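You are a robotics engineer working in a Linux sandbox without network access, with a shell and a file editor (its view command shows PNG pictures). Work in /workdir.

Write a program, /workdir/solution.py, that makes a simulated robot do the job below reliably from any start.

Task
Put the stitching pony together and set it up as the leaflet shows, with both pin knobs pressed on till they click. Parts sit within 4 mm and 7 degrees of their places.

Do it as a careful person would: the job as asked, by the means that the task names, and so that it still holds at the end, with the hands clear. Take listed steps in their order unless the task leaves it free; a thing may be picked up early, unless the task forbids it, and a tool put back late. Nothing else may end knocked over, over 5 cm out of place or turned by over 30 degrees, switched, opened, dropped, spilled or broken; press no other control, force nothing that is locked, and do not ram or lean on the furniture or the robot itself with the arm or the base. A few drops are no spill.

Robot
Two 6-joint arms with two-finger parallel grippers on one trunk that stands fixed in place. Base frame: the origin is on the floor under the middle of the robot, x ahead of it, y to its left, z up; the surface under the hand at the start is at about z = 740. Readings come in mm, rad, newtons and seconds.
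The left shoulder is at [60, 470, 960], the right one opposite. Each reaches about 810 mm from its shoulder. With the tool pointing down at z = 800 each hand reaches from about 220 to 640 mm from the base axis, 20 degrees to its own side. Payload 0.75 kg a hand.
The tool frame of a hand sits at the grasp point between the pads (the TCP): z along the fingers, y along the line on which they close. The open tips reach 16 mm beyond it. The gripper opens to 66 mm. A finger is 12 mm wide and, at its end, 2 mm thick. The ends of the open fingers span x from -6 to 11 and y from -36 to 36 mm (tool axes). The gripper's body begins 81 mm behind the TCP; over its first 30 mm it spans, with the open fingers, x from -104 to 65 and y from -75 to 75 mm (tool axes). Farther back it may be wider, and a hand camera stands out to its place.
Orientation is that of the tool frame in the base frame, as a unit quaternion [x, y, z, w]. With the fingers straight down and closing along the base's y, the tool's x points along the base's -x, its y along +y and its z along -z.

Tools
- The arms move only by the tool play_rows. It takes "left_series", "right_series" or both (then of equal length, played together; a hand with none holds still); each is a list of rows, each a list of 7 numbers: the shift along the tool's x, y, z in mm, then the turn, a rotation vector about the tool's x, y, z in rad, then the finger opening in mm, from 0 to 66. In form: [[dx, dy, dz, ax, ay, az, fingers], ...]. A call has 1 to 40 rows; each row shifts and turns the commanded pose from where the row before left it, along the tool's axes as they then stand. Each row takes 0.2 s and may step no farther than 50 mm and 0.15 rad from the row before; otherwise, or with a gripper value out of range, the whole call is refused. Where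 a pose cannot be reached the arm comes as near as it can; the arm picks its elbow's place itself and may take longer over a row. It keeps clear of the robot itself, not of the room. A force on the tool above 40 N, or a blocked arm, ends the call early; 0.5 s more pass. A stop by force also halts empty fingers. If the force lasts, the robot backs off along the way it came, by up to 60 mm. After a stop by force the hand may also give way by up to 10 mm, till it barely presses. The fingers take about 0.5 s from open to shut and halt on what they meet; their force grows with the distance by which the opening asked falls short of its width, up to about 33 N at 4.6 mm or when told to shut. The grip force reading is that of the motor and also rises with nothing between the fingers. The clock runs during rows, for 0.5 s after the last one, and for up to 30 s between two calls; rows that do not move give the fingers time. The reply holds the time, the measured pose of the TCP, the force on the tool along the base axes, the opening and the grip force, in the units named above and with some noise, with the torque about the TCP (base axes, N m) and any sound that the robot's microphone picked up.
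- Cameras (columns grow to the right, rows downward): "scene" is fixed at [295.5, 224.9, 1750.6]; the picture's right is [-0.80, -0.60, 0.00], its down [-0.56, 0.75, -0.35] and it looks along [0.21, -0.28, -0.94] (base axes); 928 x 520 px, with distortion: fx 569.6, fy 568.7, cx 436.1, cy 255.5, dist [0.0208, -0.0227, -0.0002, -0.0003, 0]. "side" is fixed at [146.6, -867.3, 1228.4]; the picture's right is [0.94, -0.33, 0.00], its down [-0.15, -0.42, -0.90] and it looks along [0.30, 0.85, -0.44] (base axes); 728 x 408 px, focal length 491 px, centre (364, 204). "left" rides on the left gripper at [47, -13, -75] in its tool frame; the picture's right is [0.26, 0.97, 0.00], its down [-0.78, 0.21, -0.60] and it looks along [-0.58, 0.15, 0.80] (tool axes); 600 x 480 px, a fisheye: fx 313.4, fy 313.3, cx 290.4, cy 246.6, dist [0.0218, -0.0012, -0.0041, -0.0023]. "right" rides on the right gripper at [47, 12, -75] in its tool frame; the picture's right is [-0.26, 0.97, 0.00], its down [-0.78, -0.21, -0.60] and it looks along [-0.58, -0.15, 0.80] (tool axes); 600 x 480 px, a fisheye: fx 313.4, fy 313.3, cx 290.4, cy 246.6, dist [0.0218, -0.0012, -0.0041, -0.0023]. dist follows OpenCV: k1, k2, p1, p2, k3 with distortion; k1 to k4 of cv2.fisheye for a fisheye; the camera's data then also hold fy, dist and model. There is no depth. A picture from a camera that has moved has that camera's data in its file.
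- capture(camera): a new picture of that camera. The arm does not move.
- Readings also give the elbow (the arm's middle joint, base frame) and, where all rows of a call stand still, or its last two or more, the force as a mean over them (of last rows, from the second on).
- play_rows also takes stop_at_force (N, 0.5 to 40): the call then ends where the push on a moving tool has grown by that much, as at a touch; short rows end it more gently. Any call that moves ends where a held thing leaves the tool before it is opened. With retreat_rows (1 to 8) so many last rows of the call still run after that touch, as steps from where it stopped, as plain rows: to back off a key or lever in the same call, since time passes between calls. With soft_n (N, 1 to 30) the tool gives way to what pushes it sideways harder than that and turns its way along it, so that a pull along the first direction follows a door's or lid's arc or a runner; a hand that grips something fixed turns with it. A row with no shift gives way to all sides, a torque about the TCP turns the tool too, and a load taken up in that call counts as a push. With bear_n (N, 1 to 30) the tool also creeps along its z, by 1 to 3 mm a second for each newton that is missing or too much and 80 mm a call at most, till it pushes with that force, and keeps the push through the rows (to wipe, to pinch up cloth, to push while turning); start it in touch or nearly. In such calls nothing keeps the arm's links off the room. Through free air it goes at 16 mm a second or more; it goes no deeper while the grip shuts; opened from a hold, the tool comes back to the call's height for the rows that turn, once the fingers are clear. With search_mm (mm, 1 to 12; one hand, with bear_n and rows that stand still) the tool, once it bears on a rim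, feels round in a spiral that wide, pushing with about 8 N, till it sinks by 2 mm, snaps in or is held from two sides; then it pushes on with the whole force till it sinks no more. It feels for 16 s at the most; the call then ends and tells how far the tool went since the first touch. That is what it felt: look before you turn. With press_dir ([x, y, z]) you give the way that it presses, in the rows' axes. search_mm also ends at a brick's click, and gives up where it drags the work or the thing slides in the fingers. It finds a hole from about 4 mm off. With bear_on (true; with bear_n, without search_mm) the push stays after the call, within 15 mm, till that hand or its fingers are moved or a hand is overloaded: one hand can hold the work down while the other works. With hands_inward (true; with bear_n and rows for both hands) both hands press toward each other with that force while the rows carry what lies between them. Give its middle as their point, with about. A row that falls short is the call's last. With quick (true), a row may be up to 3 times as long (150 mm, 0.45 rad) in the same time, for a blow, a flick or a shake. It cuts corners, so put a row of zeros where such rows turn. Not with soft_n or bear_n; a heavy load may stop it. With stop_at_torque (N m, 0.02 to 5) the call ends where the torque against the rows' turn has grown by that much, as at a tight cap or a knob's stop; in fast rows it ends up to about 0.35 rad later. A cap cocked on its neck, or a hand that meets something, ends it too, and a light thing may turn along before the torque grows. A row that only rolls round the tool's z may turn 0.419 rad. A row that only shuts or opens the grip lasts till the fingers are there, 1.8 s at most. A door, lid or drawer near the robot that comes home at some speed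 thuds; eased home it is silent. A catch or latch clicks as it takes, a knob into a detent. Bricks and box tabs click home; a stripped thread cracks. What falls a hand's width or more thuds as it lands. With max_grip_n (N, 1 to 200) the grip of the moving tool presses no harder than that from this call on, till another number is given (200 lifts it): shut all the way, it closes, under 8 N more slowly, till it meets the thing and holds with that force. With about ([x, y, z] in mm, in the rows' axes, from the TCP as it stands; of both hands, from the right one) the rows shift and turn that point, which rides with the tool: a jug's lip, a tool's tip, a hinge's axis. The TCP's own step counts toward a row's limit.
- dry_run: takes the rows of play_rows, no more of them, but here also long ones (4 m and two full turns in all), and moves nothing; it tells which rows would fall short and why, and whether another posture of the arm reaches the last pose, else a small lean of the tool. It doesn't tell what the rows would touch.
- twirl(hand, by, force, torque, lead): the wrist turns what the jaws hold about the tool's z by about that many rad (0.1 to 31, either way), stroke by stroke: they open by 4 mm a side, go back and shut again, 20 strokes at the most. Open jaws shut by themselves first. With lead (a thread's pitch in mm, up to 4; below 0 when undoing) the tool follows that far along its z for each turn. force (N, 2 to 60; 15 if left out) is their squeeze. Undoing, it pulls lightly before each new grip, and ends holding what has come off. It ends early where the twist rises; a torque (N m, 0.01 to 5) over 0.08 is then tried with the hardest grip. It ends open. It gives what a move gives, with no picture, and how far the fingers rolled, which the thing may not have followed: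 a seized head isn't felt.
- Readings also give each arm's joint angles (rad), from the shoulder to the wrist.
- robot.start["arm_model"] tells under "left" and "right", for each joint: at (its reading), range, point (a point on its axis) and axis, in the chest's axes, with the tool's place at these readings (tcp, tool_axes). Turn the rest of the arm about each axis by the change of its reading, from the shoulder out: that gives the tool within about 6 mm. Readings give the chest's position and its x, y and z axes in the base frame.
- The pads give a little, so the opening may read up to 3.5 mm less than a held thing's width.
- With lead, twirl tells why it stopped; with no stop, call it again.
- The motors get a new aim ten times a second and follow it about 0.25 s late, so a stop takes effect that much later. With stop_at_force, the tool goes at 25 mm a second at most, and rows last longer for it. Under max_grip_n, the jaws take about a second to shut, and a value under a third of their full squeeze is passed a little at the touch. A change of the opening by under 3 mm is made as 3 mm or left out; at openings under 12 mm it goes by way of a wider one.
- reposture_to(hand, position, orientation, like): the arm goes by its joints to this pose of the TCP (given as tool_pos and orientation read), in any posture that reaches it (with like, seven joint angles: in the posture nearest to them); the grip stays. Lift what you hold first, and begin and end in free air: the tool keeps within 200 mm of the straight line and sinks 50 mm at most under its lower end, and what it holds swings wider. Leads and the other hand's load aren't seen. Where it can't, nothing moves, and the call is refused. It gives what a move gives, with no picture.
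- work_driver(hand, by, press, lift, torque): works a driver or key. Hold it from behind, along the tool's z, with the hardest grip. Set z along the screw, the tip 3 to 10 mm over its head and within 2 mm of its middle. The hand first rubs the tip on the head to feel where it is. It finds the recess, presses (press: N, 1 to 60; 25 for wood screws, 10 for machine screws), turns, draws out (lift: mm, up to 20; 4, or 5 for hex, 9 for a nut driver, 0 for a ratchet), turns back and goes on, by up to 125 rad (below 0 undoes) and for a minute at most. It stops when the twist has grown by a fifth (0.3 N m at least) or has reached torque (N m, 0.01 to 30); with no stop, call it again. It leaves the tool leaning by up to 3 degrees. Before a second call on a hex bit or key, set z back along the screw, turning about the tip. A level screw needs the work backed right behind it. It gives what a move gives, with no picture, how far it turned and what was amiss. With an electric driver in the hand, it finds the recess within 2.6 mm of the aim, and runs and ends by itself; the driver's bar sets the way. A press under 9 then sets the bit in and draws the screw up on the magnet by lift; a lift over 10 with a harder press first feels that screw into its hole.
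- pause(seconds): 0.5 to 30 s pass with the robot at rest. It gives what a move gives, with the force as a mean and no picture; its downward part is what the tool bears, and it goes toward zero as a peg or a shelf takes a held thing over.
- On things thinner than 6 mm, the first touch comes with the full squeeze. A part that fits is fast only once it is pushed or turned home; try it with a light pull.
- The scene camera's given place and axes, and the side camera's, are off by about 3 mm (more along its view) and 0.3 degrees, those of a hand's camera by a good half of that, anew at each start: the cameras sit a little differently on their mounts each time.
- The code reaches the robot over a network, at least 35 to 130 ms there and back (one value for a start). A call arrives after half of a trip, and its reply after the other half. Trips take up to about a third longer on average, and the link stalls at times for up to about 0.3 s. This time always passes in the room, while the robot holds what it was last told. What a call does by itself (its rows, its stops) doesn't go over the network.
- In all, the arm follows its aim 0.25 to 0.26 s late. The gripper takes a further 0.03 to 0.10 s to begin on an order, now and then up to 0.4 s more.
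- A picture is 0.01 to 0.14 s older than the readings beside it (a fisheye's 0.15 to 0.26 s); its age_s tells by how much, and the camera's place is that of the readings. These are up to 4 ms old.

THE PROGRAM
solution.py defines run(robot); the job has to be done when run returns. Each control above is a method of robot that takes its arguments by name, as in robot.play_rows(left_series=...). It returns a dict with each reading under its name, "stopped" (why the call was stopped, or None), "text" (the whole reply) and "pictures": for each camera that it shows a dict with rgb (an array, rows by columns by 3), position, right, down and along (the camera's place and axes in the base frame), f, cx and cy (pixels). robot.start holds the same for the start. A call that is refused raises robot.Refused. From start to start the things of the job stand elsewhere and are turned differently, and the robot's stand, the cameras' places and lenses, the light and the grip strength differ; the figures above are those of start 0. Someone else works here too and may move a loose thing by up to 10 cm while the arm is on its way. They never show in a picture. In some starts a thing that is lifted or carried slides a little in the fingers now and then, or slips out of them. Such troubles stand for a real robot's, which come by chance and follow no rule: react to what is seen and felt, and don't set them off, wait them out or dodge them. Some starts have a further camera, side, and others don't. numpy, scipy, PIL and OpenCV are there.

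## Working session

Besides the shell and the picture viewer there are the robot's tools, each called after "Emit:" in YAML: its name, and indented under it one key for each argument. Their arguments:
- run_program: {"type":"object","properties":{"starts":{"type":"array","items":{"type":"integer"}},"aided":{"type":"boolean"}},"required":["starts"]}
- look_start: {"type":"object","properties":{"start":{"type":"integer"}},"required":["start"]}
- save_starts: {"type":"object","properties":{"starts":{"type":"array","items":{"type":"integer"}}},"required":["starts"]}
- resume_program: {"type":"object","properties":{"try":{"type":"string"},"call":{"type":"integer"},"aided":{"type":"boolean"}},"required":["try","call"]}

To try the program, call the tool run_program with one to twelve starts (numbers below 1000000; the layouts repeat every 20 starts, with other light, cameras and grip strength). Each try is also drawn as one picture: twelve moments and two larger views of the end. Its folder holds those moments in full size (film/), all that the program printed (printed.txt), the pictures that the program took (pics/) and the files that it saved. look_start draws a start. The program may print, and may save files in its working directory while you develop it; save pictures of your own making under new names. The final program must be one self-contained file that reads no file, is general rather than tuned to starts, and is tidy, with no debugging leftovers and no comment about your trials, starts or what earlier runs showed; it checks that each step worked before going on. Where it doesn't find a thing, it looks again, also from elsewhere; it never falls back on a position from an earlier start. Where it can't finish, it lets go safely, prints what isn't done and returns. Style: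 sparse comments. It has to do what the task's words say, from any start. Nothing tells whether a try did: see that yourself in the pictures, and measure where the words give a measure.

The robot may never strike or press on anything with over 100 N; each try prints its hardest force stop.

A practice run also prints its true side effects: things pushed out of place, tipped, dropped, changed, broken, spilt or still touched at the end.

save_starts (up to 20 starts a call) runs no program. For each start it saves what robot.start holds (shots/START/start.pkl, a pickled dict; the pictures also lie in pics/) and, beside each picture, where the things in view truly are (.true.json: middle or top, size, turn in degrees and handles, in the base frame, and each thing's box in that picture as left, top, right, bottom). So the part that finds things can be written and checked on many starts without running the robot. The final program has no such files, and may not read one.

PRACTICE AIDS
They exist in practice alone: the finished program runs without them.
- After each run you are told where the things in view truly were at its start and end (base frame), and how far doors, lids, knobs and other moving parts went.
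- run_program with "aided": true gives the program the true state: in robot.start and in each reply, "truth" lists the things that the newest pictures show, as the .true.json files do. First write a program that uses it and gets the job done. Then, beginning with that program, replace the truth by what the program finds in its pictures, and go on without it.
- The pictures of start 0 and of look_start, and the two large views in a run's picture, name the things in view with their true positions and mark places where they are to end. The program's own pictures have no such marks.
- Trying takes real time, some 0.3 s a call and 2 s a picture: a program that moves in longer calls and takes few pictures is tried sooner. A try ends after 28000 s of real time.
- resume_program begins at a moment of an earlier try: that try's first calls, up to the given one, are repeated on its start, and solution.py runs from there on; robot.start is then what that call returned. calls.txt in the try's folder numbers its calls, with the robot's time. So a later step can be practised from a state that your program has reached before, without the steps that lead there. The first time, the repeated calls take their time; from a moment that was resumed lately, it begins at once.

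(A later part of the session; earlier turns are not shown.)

```bash
cd /workdir; grep -n -E "TROUBLE|SEATED|MEND|MISSING|FOUND|HINT|PLAN|STAGE|SHOVE|deliver|PRINT|FLIPPED|VET|FRAIL|SHUFFLE|NUDGE" runs/049_start134/log.txt | cut -c1-170 | tail -60
```

```text
1264:1023/301   SEATED blue reel True [-0.1 0.5 0.4] [-0.8 0.7 0.4 0.3 0.4 0.3]
1266:1025/303 PLAN gold reel (right left) 8.85 grasp [-2.4 -2.4 27.1] [0.1 0.1 -1.0] 37 0
1290:1046/309   deliver gold reel relay [356.7 -24.7 740.0] [0.0 0.0 1.0]
1306:1062/314 PLAN gold reel (left) 4.00 grasp [2.9 0.8 27.5] [0.0 0.0 -1.0] 37 0
1328:1081/320   deliver gold reel seat [513.3 197.8 764.1] [0.0 0.0 1.0]
1393:1128/330   SEATED gold reel True [-0.7 0.6 0.3] [-0.4 -0.9 -0.0 0.1 -0.2 -0.1]
1395:1130/332 PLAN knob (right left) 10.43 grasp [3.0 0.0 23.0] [0.0 0.0 -1.0] 20.90 0
1423:1152/338   deliver knob relay [354.9 0.5 740.0] [0.0 0.0 1.0]
1438:1167/343 PLAN knob (left) 4.85 grasp [-2.6 1.5 23.0] [-0.0 0.0 -1.0] 20.90 0
1465:1188/349   deliver knob seat [513.3 198.1 816.2] [0.0 -0.0 1.0]
1534:1226/361   SEATED knob True [0.2 0.4 0.7] [0.2 -0.1 1.1 -0.9 -0.4 0.5]
1536:1228/363   FRAIL knob False inf
1537:1228/363   FRAIL knob True inf
1545:1232/364 TROUBLE no way to place the knob
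1549:1240/368 HINT knob True 0.63 [631.5 16.3 749.0]
1561:1248/371 FOUND knob True 0.92 [631.7 16.4 749.0] [0.0 -0.0 1.0]
1562:1248/371   FRAIL knob False inf
1563:1248/371   FRAIL knob True inf
1571:1252/372 TROUBLE no way to place the knob
1575:1260/376 HINT knob True 0.59 [631.3 17.7 750.5]
1587:1268/379 FOUND knob True 0.90 [631.7 16.1 749.0] [-0.0 0.0 1.0]
1588:1268/379   FRAIL knob False inf
1589:1268/379   FRAIL knob True inf
1597:1272/380 TROUBLE no way to place the knob
1601:1280/384 HINT knob True 0.63 [629.9 19.7 750.8]
1613:1288/387 FOUND knob True 0.92 [631.7 16.7 749.0] [-0.0 0.0 1.0]
1614:1288/387   FRAIL knob False inf
1615:1288/387   FRAIL knob True inf
1623:1292/388 TROUBLE no way to place the knob
1627:1300/392 HINT knob True 0.63 [630.0 19.7 750.8]
1639:1308/395 FOUND knob True 0.77 [631.6 16.4 749.5] [-0.4 -0.2 0.9]
1640:1308/395   VET knob [631.6 16.4 749.5] inf inf
1641:1308/395   FRAIL knob False inf
1642:1308/395   FRAIL knob True inf
1650:1312/396   FRAIL knob False inf
1651:1312/396   FRAIL knob True inf
1657:1314/397 TROUBLE no way to place the knob
1661:1322/401 HINT knob True 0.61 [629.2 19.2 751.0]
1673:1330/404 FOUND knob True 0.89 [631.8 16.2 749.4] [0.1 -0.0 1.0]
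1674:1330/404   VET knob [631.8 16.2 749.4] inf inf
1675:1330/404   FRAIL knob False inf
1676:1330/404   FRAIL knob True inf
1684:1334/405   FRAIL knob False inf
1685:1334/405   FRAIL knob True inf
1691:1336/406 TROUBLE no way to place the knob
1695:1344/410 HINT knob True 0.63 [631.7 16.3 750.5]
1707:1352/413 FOUND knob True 0.89 [631.7 16.0 749.0] [0.0 0.0 1.0]
1708:1352/413   FRAIL knob False inf
1709:1352/413   FRAIL knob True inf
1717:1356/414 TROUBLE no way to place the knob
1721:1364/418 HINT knob True 0.73 [630.2 19.4 750.7]
1733:1372/421 FOUND knob True 0.79 [631.5 16.1 749.0] [-0.3 -0.3 0.9]
1734:1372/421   VET knob [631.5 16.1 749.0] inf inf
1735:1372/421   FRAIL knob False inf
1736:1372/421   FRAIL knob True inf
1744:1376/422   FRAIL knob False inf
1745:1376/422   FRAIL knob True inf
1751:1378/423 TROUBLE no way to place the knob
1752:1378/423 PRINT Giving up: no way to place the knob
1755:1381/423 PRINT Not done: knob, needle case, beeswax
```

```bash
cd /workdir; ls runs | tail -12; wc -l src/*.py
```

```text
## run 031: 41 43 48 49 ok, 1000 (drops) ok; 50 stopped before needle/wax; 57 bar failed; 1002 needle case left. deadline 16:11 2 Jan
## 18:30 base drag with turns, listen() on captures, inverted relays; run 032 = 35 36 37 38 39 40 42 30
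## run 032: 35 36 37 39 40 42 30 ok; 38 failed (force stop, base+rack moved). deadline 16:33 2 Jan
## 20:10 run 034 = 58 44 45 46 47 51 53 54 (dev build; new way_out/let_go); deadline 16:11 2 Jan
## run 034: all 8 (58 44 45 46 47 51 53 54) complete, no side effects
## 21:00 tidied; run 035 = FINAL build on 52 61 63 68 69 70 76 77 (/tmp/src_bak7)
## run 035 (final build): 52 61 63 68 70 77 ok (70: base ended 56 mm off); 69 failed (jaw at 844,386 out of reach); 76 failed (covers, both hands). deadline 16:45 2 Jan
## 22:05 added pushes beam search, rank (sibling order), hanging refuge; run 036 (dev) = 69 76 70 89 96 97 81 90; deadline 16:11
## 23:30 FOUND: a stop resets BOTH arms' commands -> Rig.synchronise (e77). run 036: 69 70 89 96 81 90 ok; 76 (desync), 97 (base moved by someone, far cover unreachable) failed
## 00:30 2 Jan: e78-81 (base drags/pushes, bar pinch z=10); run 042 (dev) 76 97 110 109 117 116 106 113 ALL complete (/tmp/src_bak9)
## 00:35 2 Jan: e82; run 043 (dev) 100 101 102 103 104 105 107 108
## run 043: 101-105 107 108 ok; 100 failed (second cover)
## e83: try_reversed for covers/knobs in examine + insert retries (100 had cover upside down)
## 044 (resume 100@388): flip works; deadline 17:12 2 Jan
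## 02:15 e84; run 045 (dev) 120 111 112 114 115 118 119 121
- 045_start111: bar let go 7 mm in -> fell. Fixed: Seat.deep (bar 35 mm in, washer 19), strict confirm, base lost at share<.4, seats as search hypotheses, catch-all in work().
048_start126
048_start127
048_start128
048_start129
049_start130
049_start131
049_start132
049_start133
049_start134
049_start135
049_start136
049_start137
   321 src/a_geom.py
   176 src/b_parts.py
   103 src/c_robot.py
   151 src/d_view.py
   189 src/e_fit.py
   341 src/f_world.py
   272 src/g_find.py
   199 src/h_arm.py
   258 src/i_plan.py
   170 src/j_route.py
   180 src/k_look.py
   364 src/l_handle.py
   353 src/z_main.py
  3077 total
```

```bash
cd /workdir; cat src/z_main.py
```

```text
# ---------------------------------------------------------------- the job

class Job(Worker):
    def __init__(self, robot):
        super().__init__(robot)
        self.surveyed, self.inspected, self.current, self.vetted = False, False, self.seats[0], {}

    def loose(self):
        return [thing for thing in self.scene.parts if thing.found and not thing.seat]

    def lying_on(self, thing):
        lifts = poses(np.outer([0, 6, 14, 28], EZ), np.tile(np.eye(3), (4, 1, 1))) @ thing.pose
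        clear = {other: gaps(thing.shape, lifts, other.shape, other.pose, 1) for other in self.loose() if other is not thing}
        return [other for other, gap in clear.items() if gap.min() < min(gap[0], 0) - 2]

    def start_station(self, thing, room, grasps=None):
        way, within = EZ * 30, None
        for seat in self.seats:
            left, aside, tilt = seat.gauge(thing.pose)
            if seat.kind is thing.kind and not seat.thing and -5 < left < seat.travel and aside < 6 and tilt < 15 * DEG:
                way, within = seat.outward * (seat.travel + 10 - left), seat
        station = Station(self.scene, thing.kind, thing.pose, room, way, seat=within, grasps=grasps)
        for G in thing.shunned:
            D = inv(G) @ thing.kind.alike[:, None] @ station.grasps.T
            turned = 3 - np.trace(D[..., :3, :3], axis1=2, axis2=3)
            station.cost += 4 * np.exp(-(norm(D[..., :3, 3]) / 15) ** 2 - 4 * turned)
        return station

    def seat_stations(self, kind, room):
        return [seat_station(self.scene, seat, room, short, seat.charge + (short and 3 + short / 15))
                for seat in self.seats if seat.kind is kind and not seat.thing for short in (0, *seat.shorts)]

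    def before(self, kind, siblings=False):
        """The empty seats that are filled before the turn of a kind."""
        turn = next(k for k, step in enumerate(self.steps) if any(seat.kind is kind for seat in step))
        turn += siblings and len(self.steps[turn]) > 1
        return [seat for step in self.steps[:turn] for seat in step if not seat.thing]

    def future(self, thing, siblings=False, cleared=True):
        """The room as it will be when a thing's turn comes."""
        earlier = self.before(thing.kind)
        gone = [other for other in self.loose() if cleared and any(seat.kind is other.kind for seat in earlier)]
        drift = [(seat.kind.shape, shifted(seat.place(), d)) for seat in earlier if siblings
                 and seat.kind in (JAW, COVER, BAR) for d in grid((-12, 12), (-15, 15), 0)]
        return Room(self.scene, [thing] + gone, drift, self.before(thing.kind, siblings))

    def awkwardness(self, seats, T):
        """How hard each of the seats is to get at with the base at T; the draw bar has to be taken as it lies."""
        def price(seat, short):
            filled = [other for other in self.before(seat.kind, True) if other is not seat]
            station = seat_station(self.scene, seat, Room(self.scene, self.loose(), filled=filled), short)
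            if seat.kind is BAR:
                station.cost += 9 * (heights(PALM, pose(EZ * TABLE) @ BAR.alike[:, None] @ station.grasps.T).max(0) < 6)
            return station.price() + short / 8
        base, marks = self.scene.base, np.full(len(seats), 20.)
        stands, base.T = base.T, T
        for k, seat in enumerate(seats):
            for short in (0, *seat.shorts):
                if marks[k] > 3 + short / 8:
                    marks[k] = min(marks[k], price(seat, short))
        base.T = stands
        return marks

    def drags(self, room, radii):
        """Ways to drag the base by its mortises, as (end pose, move)."""
        base, ways = self.scene.base, spin(2, np.arange(8) * np.pi / 4)[:, :, 0]
        steps = np.unique(np.multiply.outer(radii, ways).reshape(-1, 3), axis=0)
        start = Station(self.scene, BASE_BY_MORTISES, base.T, room, EZ * 5, 4.)
        for step, turn in itertools.product(steps, (0, -8, 8, -16, 16)) if start.best() else ():
            T = shifted(base.T, step) @ pose(R=rz(turn * DEG))
            if keeps_clear(base, room, np.array([blend(base.T, T, t) for t in (.3, .6, 1.1)])).all():
                end = Station(self.scene, BASE_BY_MORTISES, T, room, EZ * 5, 4.)
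                for hops in filter(None, [chain(start, [end], most=1)]):
                    yield T, functools.partial(self.fetch, base, hops[0])

    def base_pushes(self, room):
        """Ways to push the base with the fingertips, as (end pose, move)."""
        base = self.scene.base
        ways = [(arm, *way) for arm in self.arms.values() for way in zip(*nudges(base, room, arm.limb))]
        ways.sort(key=lambda way: way[3])
        for k in distinct(BASE, np.array([way[4] for way in ways]).reshape(-1, 4, 4), 40, 15, 4 * DEG):
            arm, tool, shift, _, end = ways[k]
            yield end, functools.partial(self.nudge, arm, base, tool, shift, end)

    def bring_base(self):
        """Moves the empty base, no farther than need be, if some of its seats are hard to reach; False if it stays."""
        base, room = self.scene.base, Room(self.scene, [self.scene.base])
        if base.nudged > 6 or any(seat.thing for seat in self.seats):
            return False
        marks, chosen = self.awkwardness(self.seats, base.T), None
        note('  BASE', marks)
        hard = list(itertools.compress(self.seats, marks > 4))
        for ways in (self.drags(room, (0, 20, 40)), self.drags(room, (70, 100)), self.base_pushes(room)):
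            ways = list(ways) if marks.max() > 8 else []
            ways.sort(key=lambda way: self.awkwardness(hard, way[0]).sum() + np.dot(BASE.apart(way[0], base.T), (.01, 1)))
            for T, move in ways[:6]:
                there = self.awkwardness(self.seats, T)
                if there.sum() < marks.sum() - 3:
                    marks, chosen = there, move
                    note('DRAG', T[:3, 3] - base.T[:3, 3], between(base.T, T)[5] / DEG, marks)
        if chosen:
            base.nudged += 1
            chosen()
        return bool(chosen)

    def plan(self, thing, direct=True):
        """Hops that take a thing to a seat; if not direct, the first ends where it can wait for its turn."""
        start = self.start_station(thing, Room(self.scene, [thing]))
        goals = self.seat_stations(thing.kind, self.future(thing))
        if self.lying_on(thing) or not start.best():
            return None
        hops, relays = direct and chain(start, goals, most=1, ceiling=9), []
        for _ in range(3):
            if not hops or hops[0].cost > 25:
                room = self.future(thing, not direct, False)
                relays += relay_stations(start, room) + rack_stations(self.scene, thing.kind, room)
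                hops = chain(start, goals, relays, direct=direct)
        return hops

    def rank(self, seats):
        """Charges each of the seats for how much harder, once filled, it makes the others to get at."""
        def price(seat, *filled):
            return min(seat_station(self.scene, seat, Room(self.scene, self.loose(), filled=filled)).price(), 20)
        harms = [sum(price(other, seat) - price(other) for other in seats if other is not seat and not other.kind.turned)
                 for seat in seats]
        for seat, harm in zip(seats, harms):
            seat.charge = 3 * (harm - min(harms))

    def fill(self, seats):
        """Makes one move toward filling one of the seats."""
        self.rank(seats)
        things = [thing for thing in self.scene.parts if not thing.seat and any(seat.kind is thing.kind for seat in seats)]
        plans = [(self.plan(thing), thing) for thing in things if thing.found]
        hops, thing = min(plans, key=lambda plan: plan[0][0].cost if plan[0] else np.inf, default=(None, None))
        if hops:
            note('PLAN', thing.kind.name, [hop.hand for hop in hops], hops[0].cost, 'grasp', hops[0].grasp[:3, 3], hops[0].grasp[:3, 2], hops[0].width, hops[-1].end.short)
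            return self.fetch(thing, hops[0])
        for thing in things:
            if not thing.found and thing.searches < 4:
                return self.find_again(thing)
        found = [thing for thing in things if thing.found]
        if not any(self.free(thing) for thing in found) and not any(self.shuffle(thing) for thing in found):
            for thing in found:
                thing.lose()
            raise Trouble('no way to place the %s' % things[0].kind.name)

    def prepare(self):
        """Makes one move toward getting within reach what would be out of it later; False if none is needed."""
        for thing in [self.scene.base] + self.loose():
            if thing not in self.vetted or has_moved(thing, self.vetted[thing], 10, 15):
                if self.bring_base() if thing is self.scene.base else self.bring_part(thing):
                    return True
                self.vetted[thing] = thing.T
        return False

    def bring_part(self, thing):
        """Makes one move toward getting a part out of where the pony will hem it in; False if it stays."""
        later = self.start_station(thing, self.future(thing, True)).price()
        if later < 6:
            return False
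        now = self.start_station(thing, Room(self.scene, [thing])).price()
        note('  VET', thing.kind.name, thing.middle, now, later)
        return (np.isinf(later) or now < later - 2) and self.stage(thing)

    def stage(self, thing, depth=2):
        """Makes one move toward putting a thing where it can wait for its turn; False if there is none."""
        hops = self.plan(thing, direct=False)
        if not hops:
            return depth > 0 and self.free(thing, depth - 1)
        note('STAGE', thing.kind.name, [hop.hand for hop in hops], hops[0].cost, hops[0].end.T[:3, 3])
        self.fetch(thing, hops[0])
        return True

    def free(self, thing, depth=1):
        """Makes one move toward a thing becoming fit to be picked up; False if there is none."""
        if self.lying_on(thing):
            return any(self.stage(other, depth) for other in self.lying_on(thing))
        if self.start_station(thing, Room(self.scene, [thing])).price() < 4 or thing.nudged > 7:
            return False
        near = [other for other in self.loose() if other is not thing and norm(other.middle - thing.middle) < 260]
        for frail, bearable in ((False, 9), (True, 16)):
            def start(*gone):
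                return self.start_station(thing, Room(self.scene, [thing, *gone]), all_grasps(thing.kind, frail))
            station = start()
            note('  FRAIL', thing.kind.name, frail, station.price())
            if frail and station.price() < bearable:
                return self.shuffle(thing, station.grasps)
            if start(*near).price() < min(bearable, station.price() - 1):
                near.sort(key=lambda other: (start(other).price(), norm(other.middle - thing.middle)))
                if any(self.stage(other, 0) for other in near[:2]):
                    return True
        return self.draw_near(thing)

    def shuffle(self, thing, grasps=None):
        """Picks a thing up only to set it down elsewhere, a round one upright if it can; False if it can't."""
        start = self.start_station(thing, Room(self.scene, [thing]), grasps)
        if thing.nudged > 7 or self.lying_on(thing) or not start.best():
            return False
        thing.nudged += 1
        hops = thing.kind.turned and chain(start, relay_stations(start, start.room), most=1)
        note('  SHUFFLE', thing.kind.name, hops and hops[0].cost)
        self.fetch(thing, hops[0] if hops else Hop(start, None, *start.best(), 0.))
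        return True

    def pushes(self, thing, room, grasps, so_far):
        """Series of pushes, one longer than that so far, as (mark, effort, first push, end pose)."""
        _, spent, first, T = so_far
        stands, thing.T = thing.T, T
        ways = [(arm, *way) for arm in self.arms.values() for way in zip(*nudges(thing, room, arm.limb))]
        thing.T = stands
        for arm, tool, shift, cost, end in ways:
            effort = spent + 1 + cost / 3 + norm(shift) / 80 + RNG.uniform(0, .5)
            strayed = shifted(end, 6 * unit(tool[:3, 2] * [1, 1, 0]))
            remote = min(overreach(limb.origin, strayed @ grasps).min(initial=200) for limb in self.scene.limbs.values())
            yield max(remote, -40) / 6 + effort, effort, first or (arm, thing, tool, shift, end), strayed

    def draw_near(self, thing):
        """Makes the first of a few pushes that bring a thing to where it is easier to pick up; False if it can't."""
        if not self.confirm(thing):
            return True
        thing.attach(None)
        room, grasps = Room(self.scene, [thing]), (thing.kind.alike[:, None] @ all_grasps(thing.kind).T).reshape(-1, 4, 4)
        grasps = RNG.permutation(grasps[(thing.pose @ grasps)[:, 2, 2] < -.6])[:200]
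        leads, rated = [(0., 0., None, thing.T)] * 3, []
        for _ in range(4):
            series = sorted((way for lead in leads for way in self.pushes(thing, room, grasps, lead)), key=lambda way: way[0])
            ends = np.array([way[3] for way in series]).reshape(-1, 4, 4)
            rated += [(series[k][0] + min(Station(self.scene, thing.kind, ends[k], room).price(), 16) / 2, series[k][2])
                      for k in distinct(thing.kind, ends, 20, 8, 6 * DEG)]
            leads = [series[k] for k in distinct(thing.kind, ends, 8, 25, 15 * DEG)]
            if not rated or min(mark for mark, _ in rated) < -1:
                break
        if rated:
            mark, push = min(rated, key=lambda option: option[0])
            note('NUDGE', thing.kind.name, push[0].hand, thing.middle, push[3], push[2][:3, 2], push[2][2, 3], mark, _, apply(push[4], thing.shape.middle), thing.kind.apart(push[4], thing.pose)[1] / DEG)
            self.nudge(*push)
        return bool(rated)

    def is_home(self, seat):
        left, aside, tilt = seat.gauge(seat.thing.pose)
        shift, turn = (2.5, 4.5) if seat.mends < 2 else (3.8, 6.5)
        return seat.locked or seat.clicked and np.hypot(left, aside) < shift and tilt < turn * DEG

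    def mend(self, seat):
        """Makes one move toward a part sitting right; one that did so before is first looked for where it sat."""
        thing = seat.thing
        seat.mends += 1
        if seat.mends > 12:
            raise Trouble('the %s does not sit right' % thing.kind.name)
        if seat.settled is not None:
            thing.put(seat.settled, thing.parent, 1, 1)
        there, seat.settled = self.confirm(thing, views=2), None
        if there and not self.is_home(seat):
            left, aside, tilt = seat.gauge(thing.pose)
            note('MEND', thing.kind.name, left, aside, tilt / DEG)
            held_fast = any(other.host is seat and other.thing for other in self.seats)
            within = aside < 4.5 + left / 20 and tilt < 14 * DEG and left < seat.travel
            if seat.kind is KNOB and within and left < 1 and seat.mends > 2:
                seat.clicked = True
            elif seat.kind is WEDGE and within and seat.mends % 3 == 0:
                self.shove(self.seats[self.seats.index(seat) - 1])
            elif seat.kind is WASHER and seat.key.thing:
                self.shove(seat.key)
            elif held_fast or within and (seat.mends % 4 or seat.kind is WEDGE):
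                self.shove(seat)
                self.confirm(thing)
            else:
                thing.unseat()

    def advance(self):
        """Makes one more move of the job; False when nothing is left."""
        if not self.surveyed:
            self.surveyed = self.survey()
            return self.surveyed
        if not self.scene.base.found:
            self.find_again(self.scene.base)
            return self.scene.base.searches < 4 or self.scene.base.found
        for arm in self.arms.values():
            if arm.held:
                self.deliver(arm)
                return True
        self.glance()
        for thing in self.scene.things:
            if not thing.found and not thing.searches:
                self.find_again(thing)
        for step in self.steps:
            for seat in step:
                if seat.thing and not self.is_home(seat):
                    self.current, self.inspected = seat, False
                    self.mend(seat)
                    return True
                seat.settled = seat.thing and seat.thing.T
            seats = [seat for seat in step if not seat.thing]
            if seats:
                self.current, self.inspected = seats[0], False
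                if not self.prepare():
                    self.fill(seats)
                return True
        if not self.inspected:
            self.inspect()
            self.inspected = True
            return True
        return False

    def inspect(self):
        """Looks the finished pony over from several sides."""
        base, seen = self.scene.base, set()
        for x, z in ((-128, 60), (-40, 80), (0, 160), (110, 50)):
            spot = apply(base.pose, (x, 0, z))
            arm = self.nearest(spot)[0]
            self.park(self.other(arm))
            if self.peer(arm, spot + grid((-15, 15), (-15, 15), 25), self.scene.parts):
                seen.update(self.look(arm.hand, [base] + [seat.thing for seat in self.seats]))
        for thing in self.scene.parts:
            note('FINAL', thing.kind.name, thing in seen, np.array(thing.seat.gauge(thing.pose)) * [1, 1, 1 / DEG])
            if thing not in seen:
                self.examine(thing)

    def work(self):
        shaken = False
        for _ in range(240):
            try:
                if shaken:
                    shaken = False
                    self.recover()
                if not self.advance():
                    break
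            except Exception as trouble:
                note('TROUBLE', trouble)
                shaken = True
                self.current.troubles += 1
                if self.current.troubles > 7:
                    print('Giving up:', trouble)
                    break
        self.finish()

    def finish(self):
        try:
            self.recover()
            for arm in self.arms.values():
                if arm.held:
                    arm.goal = None
                    self.deliver(arm)
            self.park()
        except Exception as trouble:
            print('Could not clear away:', trouble)
        undone = [seat.kind.name for seat in self.seats if not (seat.thing and self.is_home(seat))]
        print('Not done: ' + ', '.join(undone) if undone else 'The stitching pony is set up.')


def run(robot):
    cv2.setNumThreads(1)
    Job(robot).work()
```

```bash
cd /workdir; cat src/i_plan.py
```

```text
# ---------------------------------------------------------------- planning

HOP = 4.
BACK_OFF = 40.
NUDGE_OPENING = 8.


def inverses(Ts):
    R = Ts[..., :3, :3].swapaxes(-1, -2)
    return poses(-(R @ Ts[..., :3, 3:])[..., 0], R)


def gaps(a, Ts, b, T, limit):
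    """The distance, up to a limit, of shape a at each of many poses from shape b at T."""
    X = inv(T) @ Ts
    pairs, near, out = ((a, b, X), (b, a, inverses(X))), True, np.full(len(X), float(limit))
    for one, other, Y in pairs:
        apart = np.abs(Y[:, :3, :3] @ one.middle + Y[:, :3, 3] - other.middle)
        near = near & (apart < (np.abs(Y[:, :3, :3]) @ (one.hi - one.lo) + other.hi - other.lo) / 2 + limit).all(1)
    near = np.flatnonzero(near)
    for one, other, Y in pairs if len(near) else ():
        P = one.skin @ Y[near, :3, :3].transpose(0, 2, 1) + Y[near, None, :3, 3]
        i, j = np.nonzero(((P > other.lo - limit) & (P < other.hi + limit)).all(-1))
        np.minimum.at(out, near[i], other.distance(P[i, j]))
    return out


def heights(shape, Ts):
    return (Ts[..., 2, :3] @ shape.hull.T).min(-1) + Ts[..., 2, 3] - TABLE


def finger_poses(tools, opening):
    unturned = np.broadcast_to(np.eye(3), np.shape(opening) + (3, 3))
    return [(FINGERS[side], tools @ poses(np.multiply.outer(opening, EY * side / 2), unturned)) for side in (1, -1)]


class Room:
    """What an arm and its load have to keep clear of."""

    def __init__(self, scene, without=(), extra=(), filled=()):
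        self.extra = list(extra)
        self.bodies = scene.bodies(without) + self.extra + [(seat.kind.shape, seat.place()) for seat in filled]
        self.clutter = np.vstack([scene.clutter + EZ * z for z in (3, 14)])

    def gap(self, shape, Ts, limit, more=()):
        out = np.minimum(heights(shape, Ts), limit)
        for body, T in self.bodies + list(more):
            out = np.minimum(out, gaps(shape, Ts, body, T, limit))
        for k in np.flatnonzero(heights(shape, Ts) < 18 + limit) if len(self.clutter) else ():
            near = self.clutter[norm(self.clutter - apply(Ts[k], shape.middle)) < shape.radius + limit]
            if len(near):
                out[k] = min(out[k], shape.distance(apply(inv(Ts[k]), near)).min())
        return out

    def arm_gap(self, limb, q, opening, limit):
        """Clearance at each posture; the fingers may come closer to things than the rest."""
        upper, fore, tools = (limb.shoulder.T @ T for T in links(q + limb.joints.zeros))
        fixed = [(PLATFORM, pose())]
        return np.min([self.gap(shape, Ts, limit, fixed) for shape, Ts in finger_poses(tools, opening)] + [
            self.gap(PALM, tools, limit + 3, fixed) - 3, self.gap(FORE_LINK, fore, limit + 10, fixed) - 10] + [
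            gaps(UPPER_LINK, upper, shape, T, limit + 10) - 10 for shape, T in self.extra] + [trunk_gap(limb.origin, q)], 0)


class Grasps:
    """Ways to pinch a thing: tool poses in its frame, their widths and drawbacks, and the clearance that they need."""

    def __init__(self, T, width, cost, margin=-1.5):
        self.T, self.width, self.cost, self.margin = np.array(T), np.array(width), np.array(cost), margin


@functools.cache
def all_grasps(kind, frail=False):
    """The sound grasps of a kind, or those by the very tips that just serve to fetch it from afar."""
    rows, spots = [], grid((-1, 3, 7), 0, (13, 16, 19)) if frail else grid(3, 0, (3, 12))
    for axis, width, middles in kind.pinches:
        for y, a, spot in itertools.product((axis, -axis), np.arange(48) * np.pi / 24, spots):
            z = rot(axis * a) @ np.roll(axis, 1)
            R = np.c_[np.cross(y, z), y, z]
            rows += [(pose(middle - R @ spot, R), width) for middle in middles]
    G, width, shape = np.array([row[0] for row in rows]), np.array([row[1] for row in rows]), kind.shape
    pad = grid((-1, 3, 7), (-1, 1), (-4, 2, 7, 11, 15))[None].repeat(len(G), 0)
    pad[:, :, 1] *= width[:, None] / 2 - (1.2 if frail else 2.2)
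    pad = pad @ G[:, :3, :3].transpose(0, 2, 1) + G[:, None, :3, 3]
    cover = (shape.distance(pad.reshape(-1, 3)) < 0).reshape(len(G), -1).mean(1)
    keep = (cover > (.12 if frail else .3)) & (gaps(PALM, G, shape, pose(), 8) > 6)
    for back in (0, 15, 30):
        for finger_shape, Ts in finger_poses(G @ pose(-EZ * back), width + 3):
            keep[keep] = gaps(finger_shape, Ts[keep], shape, pose(), 1) > 0
    lever = norm(G[:, :3, :3] @ [3, 0, 7] + G[:, :3, 3] - shape.centre)
    cost = (2.5 + 6 * frail) * (1 - cover) ** 2 + (lever / 70) ** 2
    return Grasps(G[keep], width[keep], cost[keep], .5 if frail else 1.5)


def strain(q, least=.02):
    """The cost of postures near the limits, the stretched elbow and the straight wrist."""
    room = slack(q)
    cost = (np.maximum(.8 - q[..., 2], 0) * 3) ** 2 + (np.maximum(.55 - q[..., 4], 0) * 4) ** 2 + np.maximum(.2 - room, 0) * 4
    return np.where(room > least, cost, np.inf)


class Station:
    """A pose of a thing, with the cost there of each hand, symmetry and grasp."""

    def __init__(self, scene, kind, T, room, way=EZ * 30, spare=7., charge=0., seat=None, short=0., grasps=None):
        self.scene, self.kind, self.T, self.room, self.way, self.spare = scene, kind, T, room, way, spare
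        self.charge, self.seat, self.short, self.grasps = charge, seat, short, grasps or all_grasps(kind)
        self.margin, self.least = self.grasps.margin, .005 + self.grasps.margin / 100
        self.opening = np.minimum(self.grasps.width + 2 * spare, OPEN)
        tools = (T @ kind.alike)[:, None] @ self.grasps.T
        self.cost = np.full((2,) + tools.shape[:2], np.inf, np.float32)
        self.checked = np.zeros(self.cost.shape, bool)
        low = np.min([heights(shape, Ts) for shape, Ts in finger_poses(tools, self.opening)], 0)
        able = (low > self.margin) & (heights(PALM, tools) > self.margin + 3) & (tools[..., 2, 2] < .32 - self.least)
        for h, limb in enumerate(scene.limbs.values()):
            near = able & (norm(tools[..., :3, 3] - HAND_LENGTH * tools[..., :3, 2] - limb.origin) < 615)
            cost = np.max([strain(limb.posture(Ts), self.least) for Ts in self.stops(tools[near])[:3]], 0)
            self.cost[h][near] = cost + .25 * (1 + tools[near][:, 2, 2])

    def stops(self, tools):
        return [tools, tools @ pose(-EZ * BACK_OFF), pose(self.way) @ tools, pose(self.way / 2) @ tools]

    def poised(self, extra, limb, grip, width):
        """The tool pose that holds the thing at the start of its way in, and a little off what stands beside it."""
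        aside = np.r_[[np.zeros(3)], 7 * spin(2, np.arange(8) * np.pi / 4)[:, :, 0] @ turn_onto(EZ, self.way).T]
        Ts = poses(self.T[:3, 3] + self.way + extra * unit(self.way) + aside, np.tile(self.T[:3, :3], (9, 1, 1)))
        Q = limb.posture(Ts @ inv(grip))
        gap = np.minimum(self.room.gap(self.kind.shape, Ts, 7), self.room.arm_gap(limb, Q, width, 7))
        return Ts[np.argmax(gap - norm(aside) / 7 - 20 * (slack(Q) < 0))] @ inv(grip)

    def twin(self, h, g):
        """The symmetry of the thing that suits a hand and grasp best."""
        return self.kind.alike[self.cost[h, :, g].argmin()]

    def held_as(self, grasp, width, hand):
        """This station for one grasp that a hand already has; None if it can't be served so."""
        own = Station(self.scene, self.kind, self.T, self.room, self.way, self.spare, self.charge, self.seat, self.short,
                      Grasps([grasp], [width], [0.]))
        own.cost[1 - HANDS.index(hand)] = np.inf
        return own if own.best() else None

    def best(self):
        """The cheapest hand and grasp that is free of collisions, or None."""
        while np.isfinite(self.cost).any():
            h, _, g = np.unravel_index((self.cost + self.grasps.cost).argmin(), self.cost.shape)
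            if not self.check(h, g, self.grasps.cost):
                return h, g
        return None

    def price(self):
        best = self.best()
        return self.cost[best[0], :, best[1]].min() + self.grasps.cost[best[1]] if best else np.inf

    def check(self, h, g, rest):
        """Tests for collisions the most promising untested entries, if this one is among them."""
        if self.checked[h, self.cost[h, :, g].argmin(), g]:
            return False
        total = np.where(self.checked[h], np.inf, self.cost[h] + rest)
        total[self.cost[h, :, g].argmin(), g] = -1
        best = np.argsort(total, axis=None)[:30]
        s, g = np.unravel_index(best[np.isfinite(total.ravel()[best])], total.shape)
        limb, gap = self.scene.limbs[HANDS[h]], np.full(len(s), 8.)
        for k, Ts in enumerate(self.stops(self.T @ self.kind.alike[s] @ self.grasps.T[g])):
            i = np.flatnonzero(gap > self.margin)
            opening = (self.opening if k < 2 else self.grasps.width)[g[i]]
            if len(i):
                gap[i] = np.minimum(gap[i], self.room.arm_gap(limb, limb.posture(Ts[i]), opening, 8))
        self.cost[h, s, g] += np.where(gap > self.margin, (8 - gap) ** 2 / 14, np.inf)
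        self.checked[h, s, g] = True
        return True


class Hop:
    """One hand takes a thing from one station to another."""

    def __init__(self, start, end, h, g, cost):
        self.start, self.end, self.hand, self.cost = start, end, HANDS[h], cost
        self.grasp, self.width, self.opening = start.twin(h, g) @ start.grasps.T[g], start.grasps.width[g], start.opening[g]


def chain(start, goals, relays=(), most=3, ceiling=np.inf, direct=True):
    """The cheapest series of hops from the start to one of the goals, set down at relays in between."""
    stations = [start, *goals, *relays]
    C = np.array([s.cost.min(1).ravel() for s in stations])
    own = np.tile(start.grasps.cost, 2).astype(np.float32) + HOP
    charge = np.float32([s.charge for s in stations])
    final = np.where([s in goals for s in stations], charge, np.inf).astype(np.float32)
    for _ in range(400):
        U, V = [final], []
        for level in range(most):
            if level == most - 1 and not direct:
                U[-1][np.isfinite(final)] = np.inf
            V.append((C + U[-1][:, None]).min(0) + own)
            U.append(np.minimum(final, np.r_[np.inf, ((C + V[-1]).min(1) + charge)[1:]].astype(np.float32)))
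        cost = (C[0] + V[-1]).min() + start.charge
        if not cost < ceiling:
            return None
        hops, s, sure = [], 0, True
        for level in reversed(range(most)):
            k = (C[s] + V[level]).argmin()
            t = (C[:, k] + U[level]).argmin()
            h, g = divmod(k, len(own) // 2)
            for i, rest in ((s, V[level]), (t, C[s] + own)):
                if stations[i].check(h, g, rest.reshape(2, -1)[h]):
                    C[i], sure = stations[i].cost.min(1).ravel(), False
            hops.append(Hop(stations[s], stations[t], h, g, cost))
            s = t
            if stations[t] in goals:
                break
        if sure:
            return hops
    return None


def free_places(scene, kind, room, rests):
    """Poses on free parts of the table in which a thing can be set down, each with a charge for its risks."""
    cell = 4.
    free = np.uint8(scene.inset(grid(np.arange(0, 1000, cell), np.arange(-800, 800, cell), 0)) > 20).reshape(250, 400)
    for shape, T in room.bodies:
        cv2.fillConvexPoly(free, cv2.convexHull(np.int32(apply(T, shape.hull)[:, 1::-1] / cell + (200, 0))), 0)
    free[tuple(np.int32(scene.unsafe[:, :2] / cell + (0, 200)).T)] = 0
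    space = cv2.distanceTransform(cv2.erode(free, np.ones((2, 2), np.uint8)), cv2.DIST_L2, 5) * cell
    wobble = np.array([min((.3 / tipping(kind.shape, T)) ** 2, 20) for T in rests])
    k = RNG.choice(len(rests), 5000, p=1 / (1 + wobble) / (1 / (1 + wobble)).sum())
    Ts = poses(RNG.uniform((250, -520, TABLE), (640, 520, TABLE), (len(k), 3)), spin(2, RNG.uniform(0, 7, len(k)))) @ rests[k]
    P = np.int32((kind.shape.skin[::3] @ Ts[:, :3, :3].transpose(0, 2, 1) + Ts[:, None, :3, 3])[..., :2] / cell) + (0, 200)
    clear = space[P[..., 0], P[..., 1]].min(1)
    fit = np.flatnonzero(clear > RNG.uniform(10, 35, len(k)))
    fit = fit[np.argsort(np.abs(Ts[fit, 1, 3]) / 500 + RNG.uniform(0, 1, len(fit)))]
    return Ts[fit], wobble[k[fit]] + 12 / clear[fit] + 20 / scene.inset(Ts[fit, :3, 3])


def relay_stations(start, room):
    """Places to set a thing down on its way; a round one stands upright there, or lies if it is upside down now."""
    scene, kind, grasps = start.scene, start.kind, start.grasps
    inverted = (start.T @ kind.alike)[:, 2, 2].max() < -.9
    rests = [T for T in kind.rests if not kind.turned or T[2, 2] > .99 or inverted and T[2, 2] > -.5]
    Ts, charges = free_places(scene, kind, room, np.array(rests))
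    count = int(np.clip(4e5 / len(kind.alike) / len(grasps.T), 40, 260))
    return [Station(scene, kind, T, room, charge=charge, grasps=grasps) for T, charge in zip(Ts[:count], charges)]


def rack_stations(scene, kind, room):
    beside = [(shape, T) for shape, T in room.bodies if shape is not RACK.shape]
    return [seat_station(scene, seat, room, charge=3 + abs(seat.T[0, 3]) / 50) for seat in rack_seats(scene.rack)
            if seat.kind is kind and scene.rack.found
            and all(gaps(kind.shape, seat.place()[None], *body, 12)[0] > 10 for body in beside)]


def seat_station(scene, seat, room, short=0., charge=0.):
    way = seat.outward * (seat.travel + 10 - short)
    return Station(scene, seat.kind, seat.place(short), room, way, 3., charge, seat, short)


def tipping(shape, T):
    """The tilt at which a thing at rest falls over."""
    foot, centre = apply(T, shape.hull), apply(T, shape.centre)
    foot = cv2.convexHull(np.float32(foot[foot[:, 2] < foot[:, 2].min() + .05, :2]))
    return max(np.arctan2(cv2.pointPolygonTest(foot, (float(centre[0]), float(centre[1])), True), centre[2]), .01)
```

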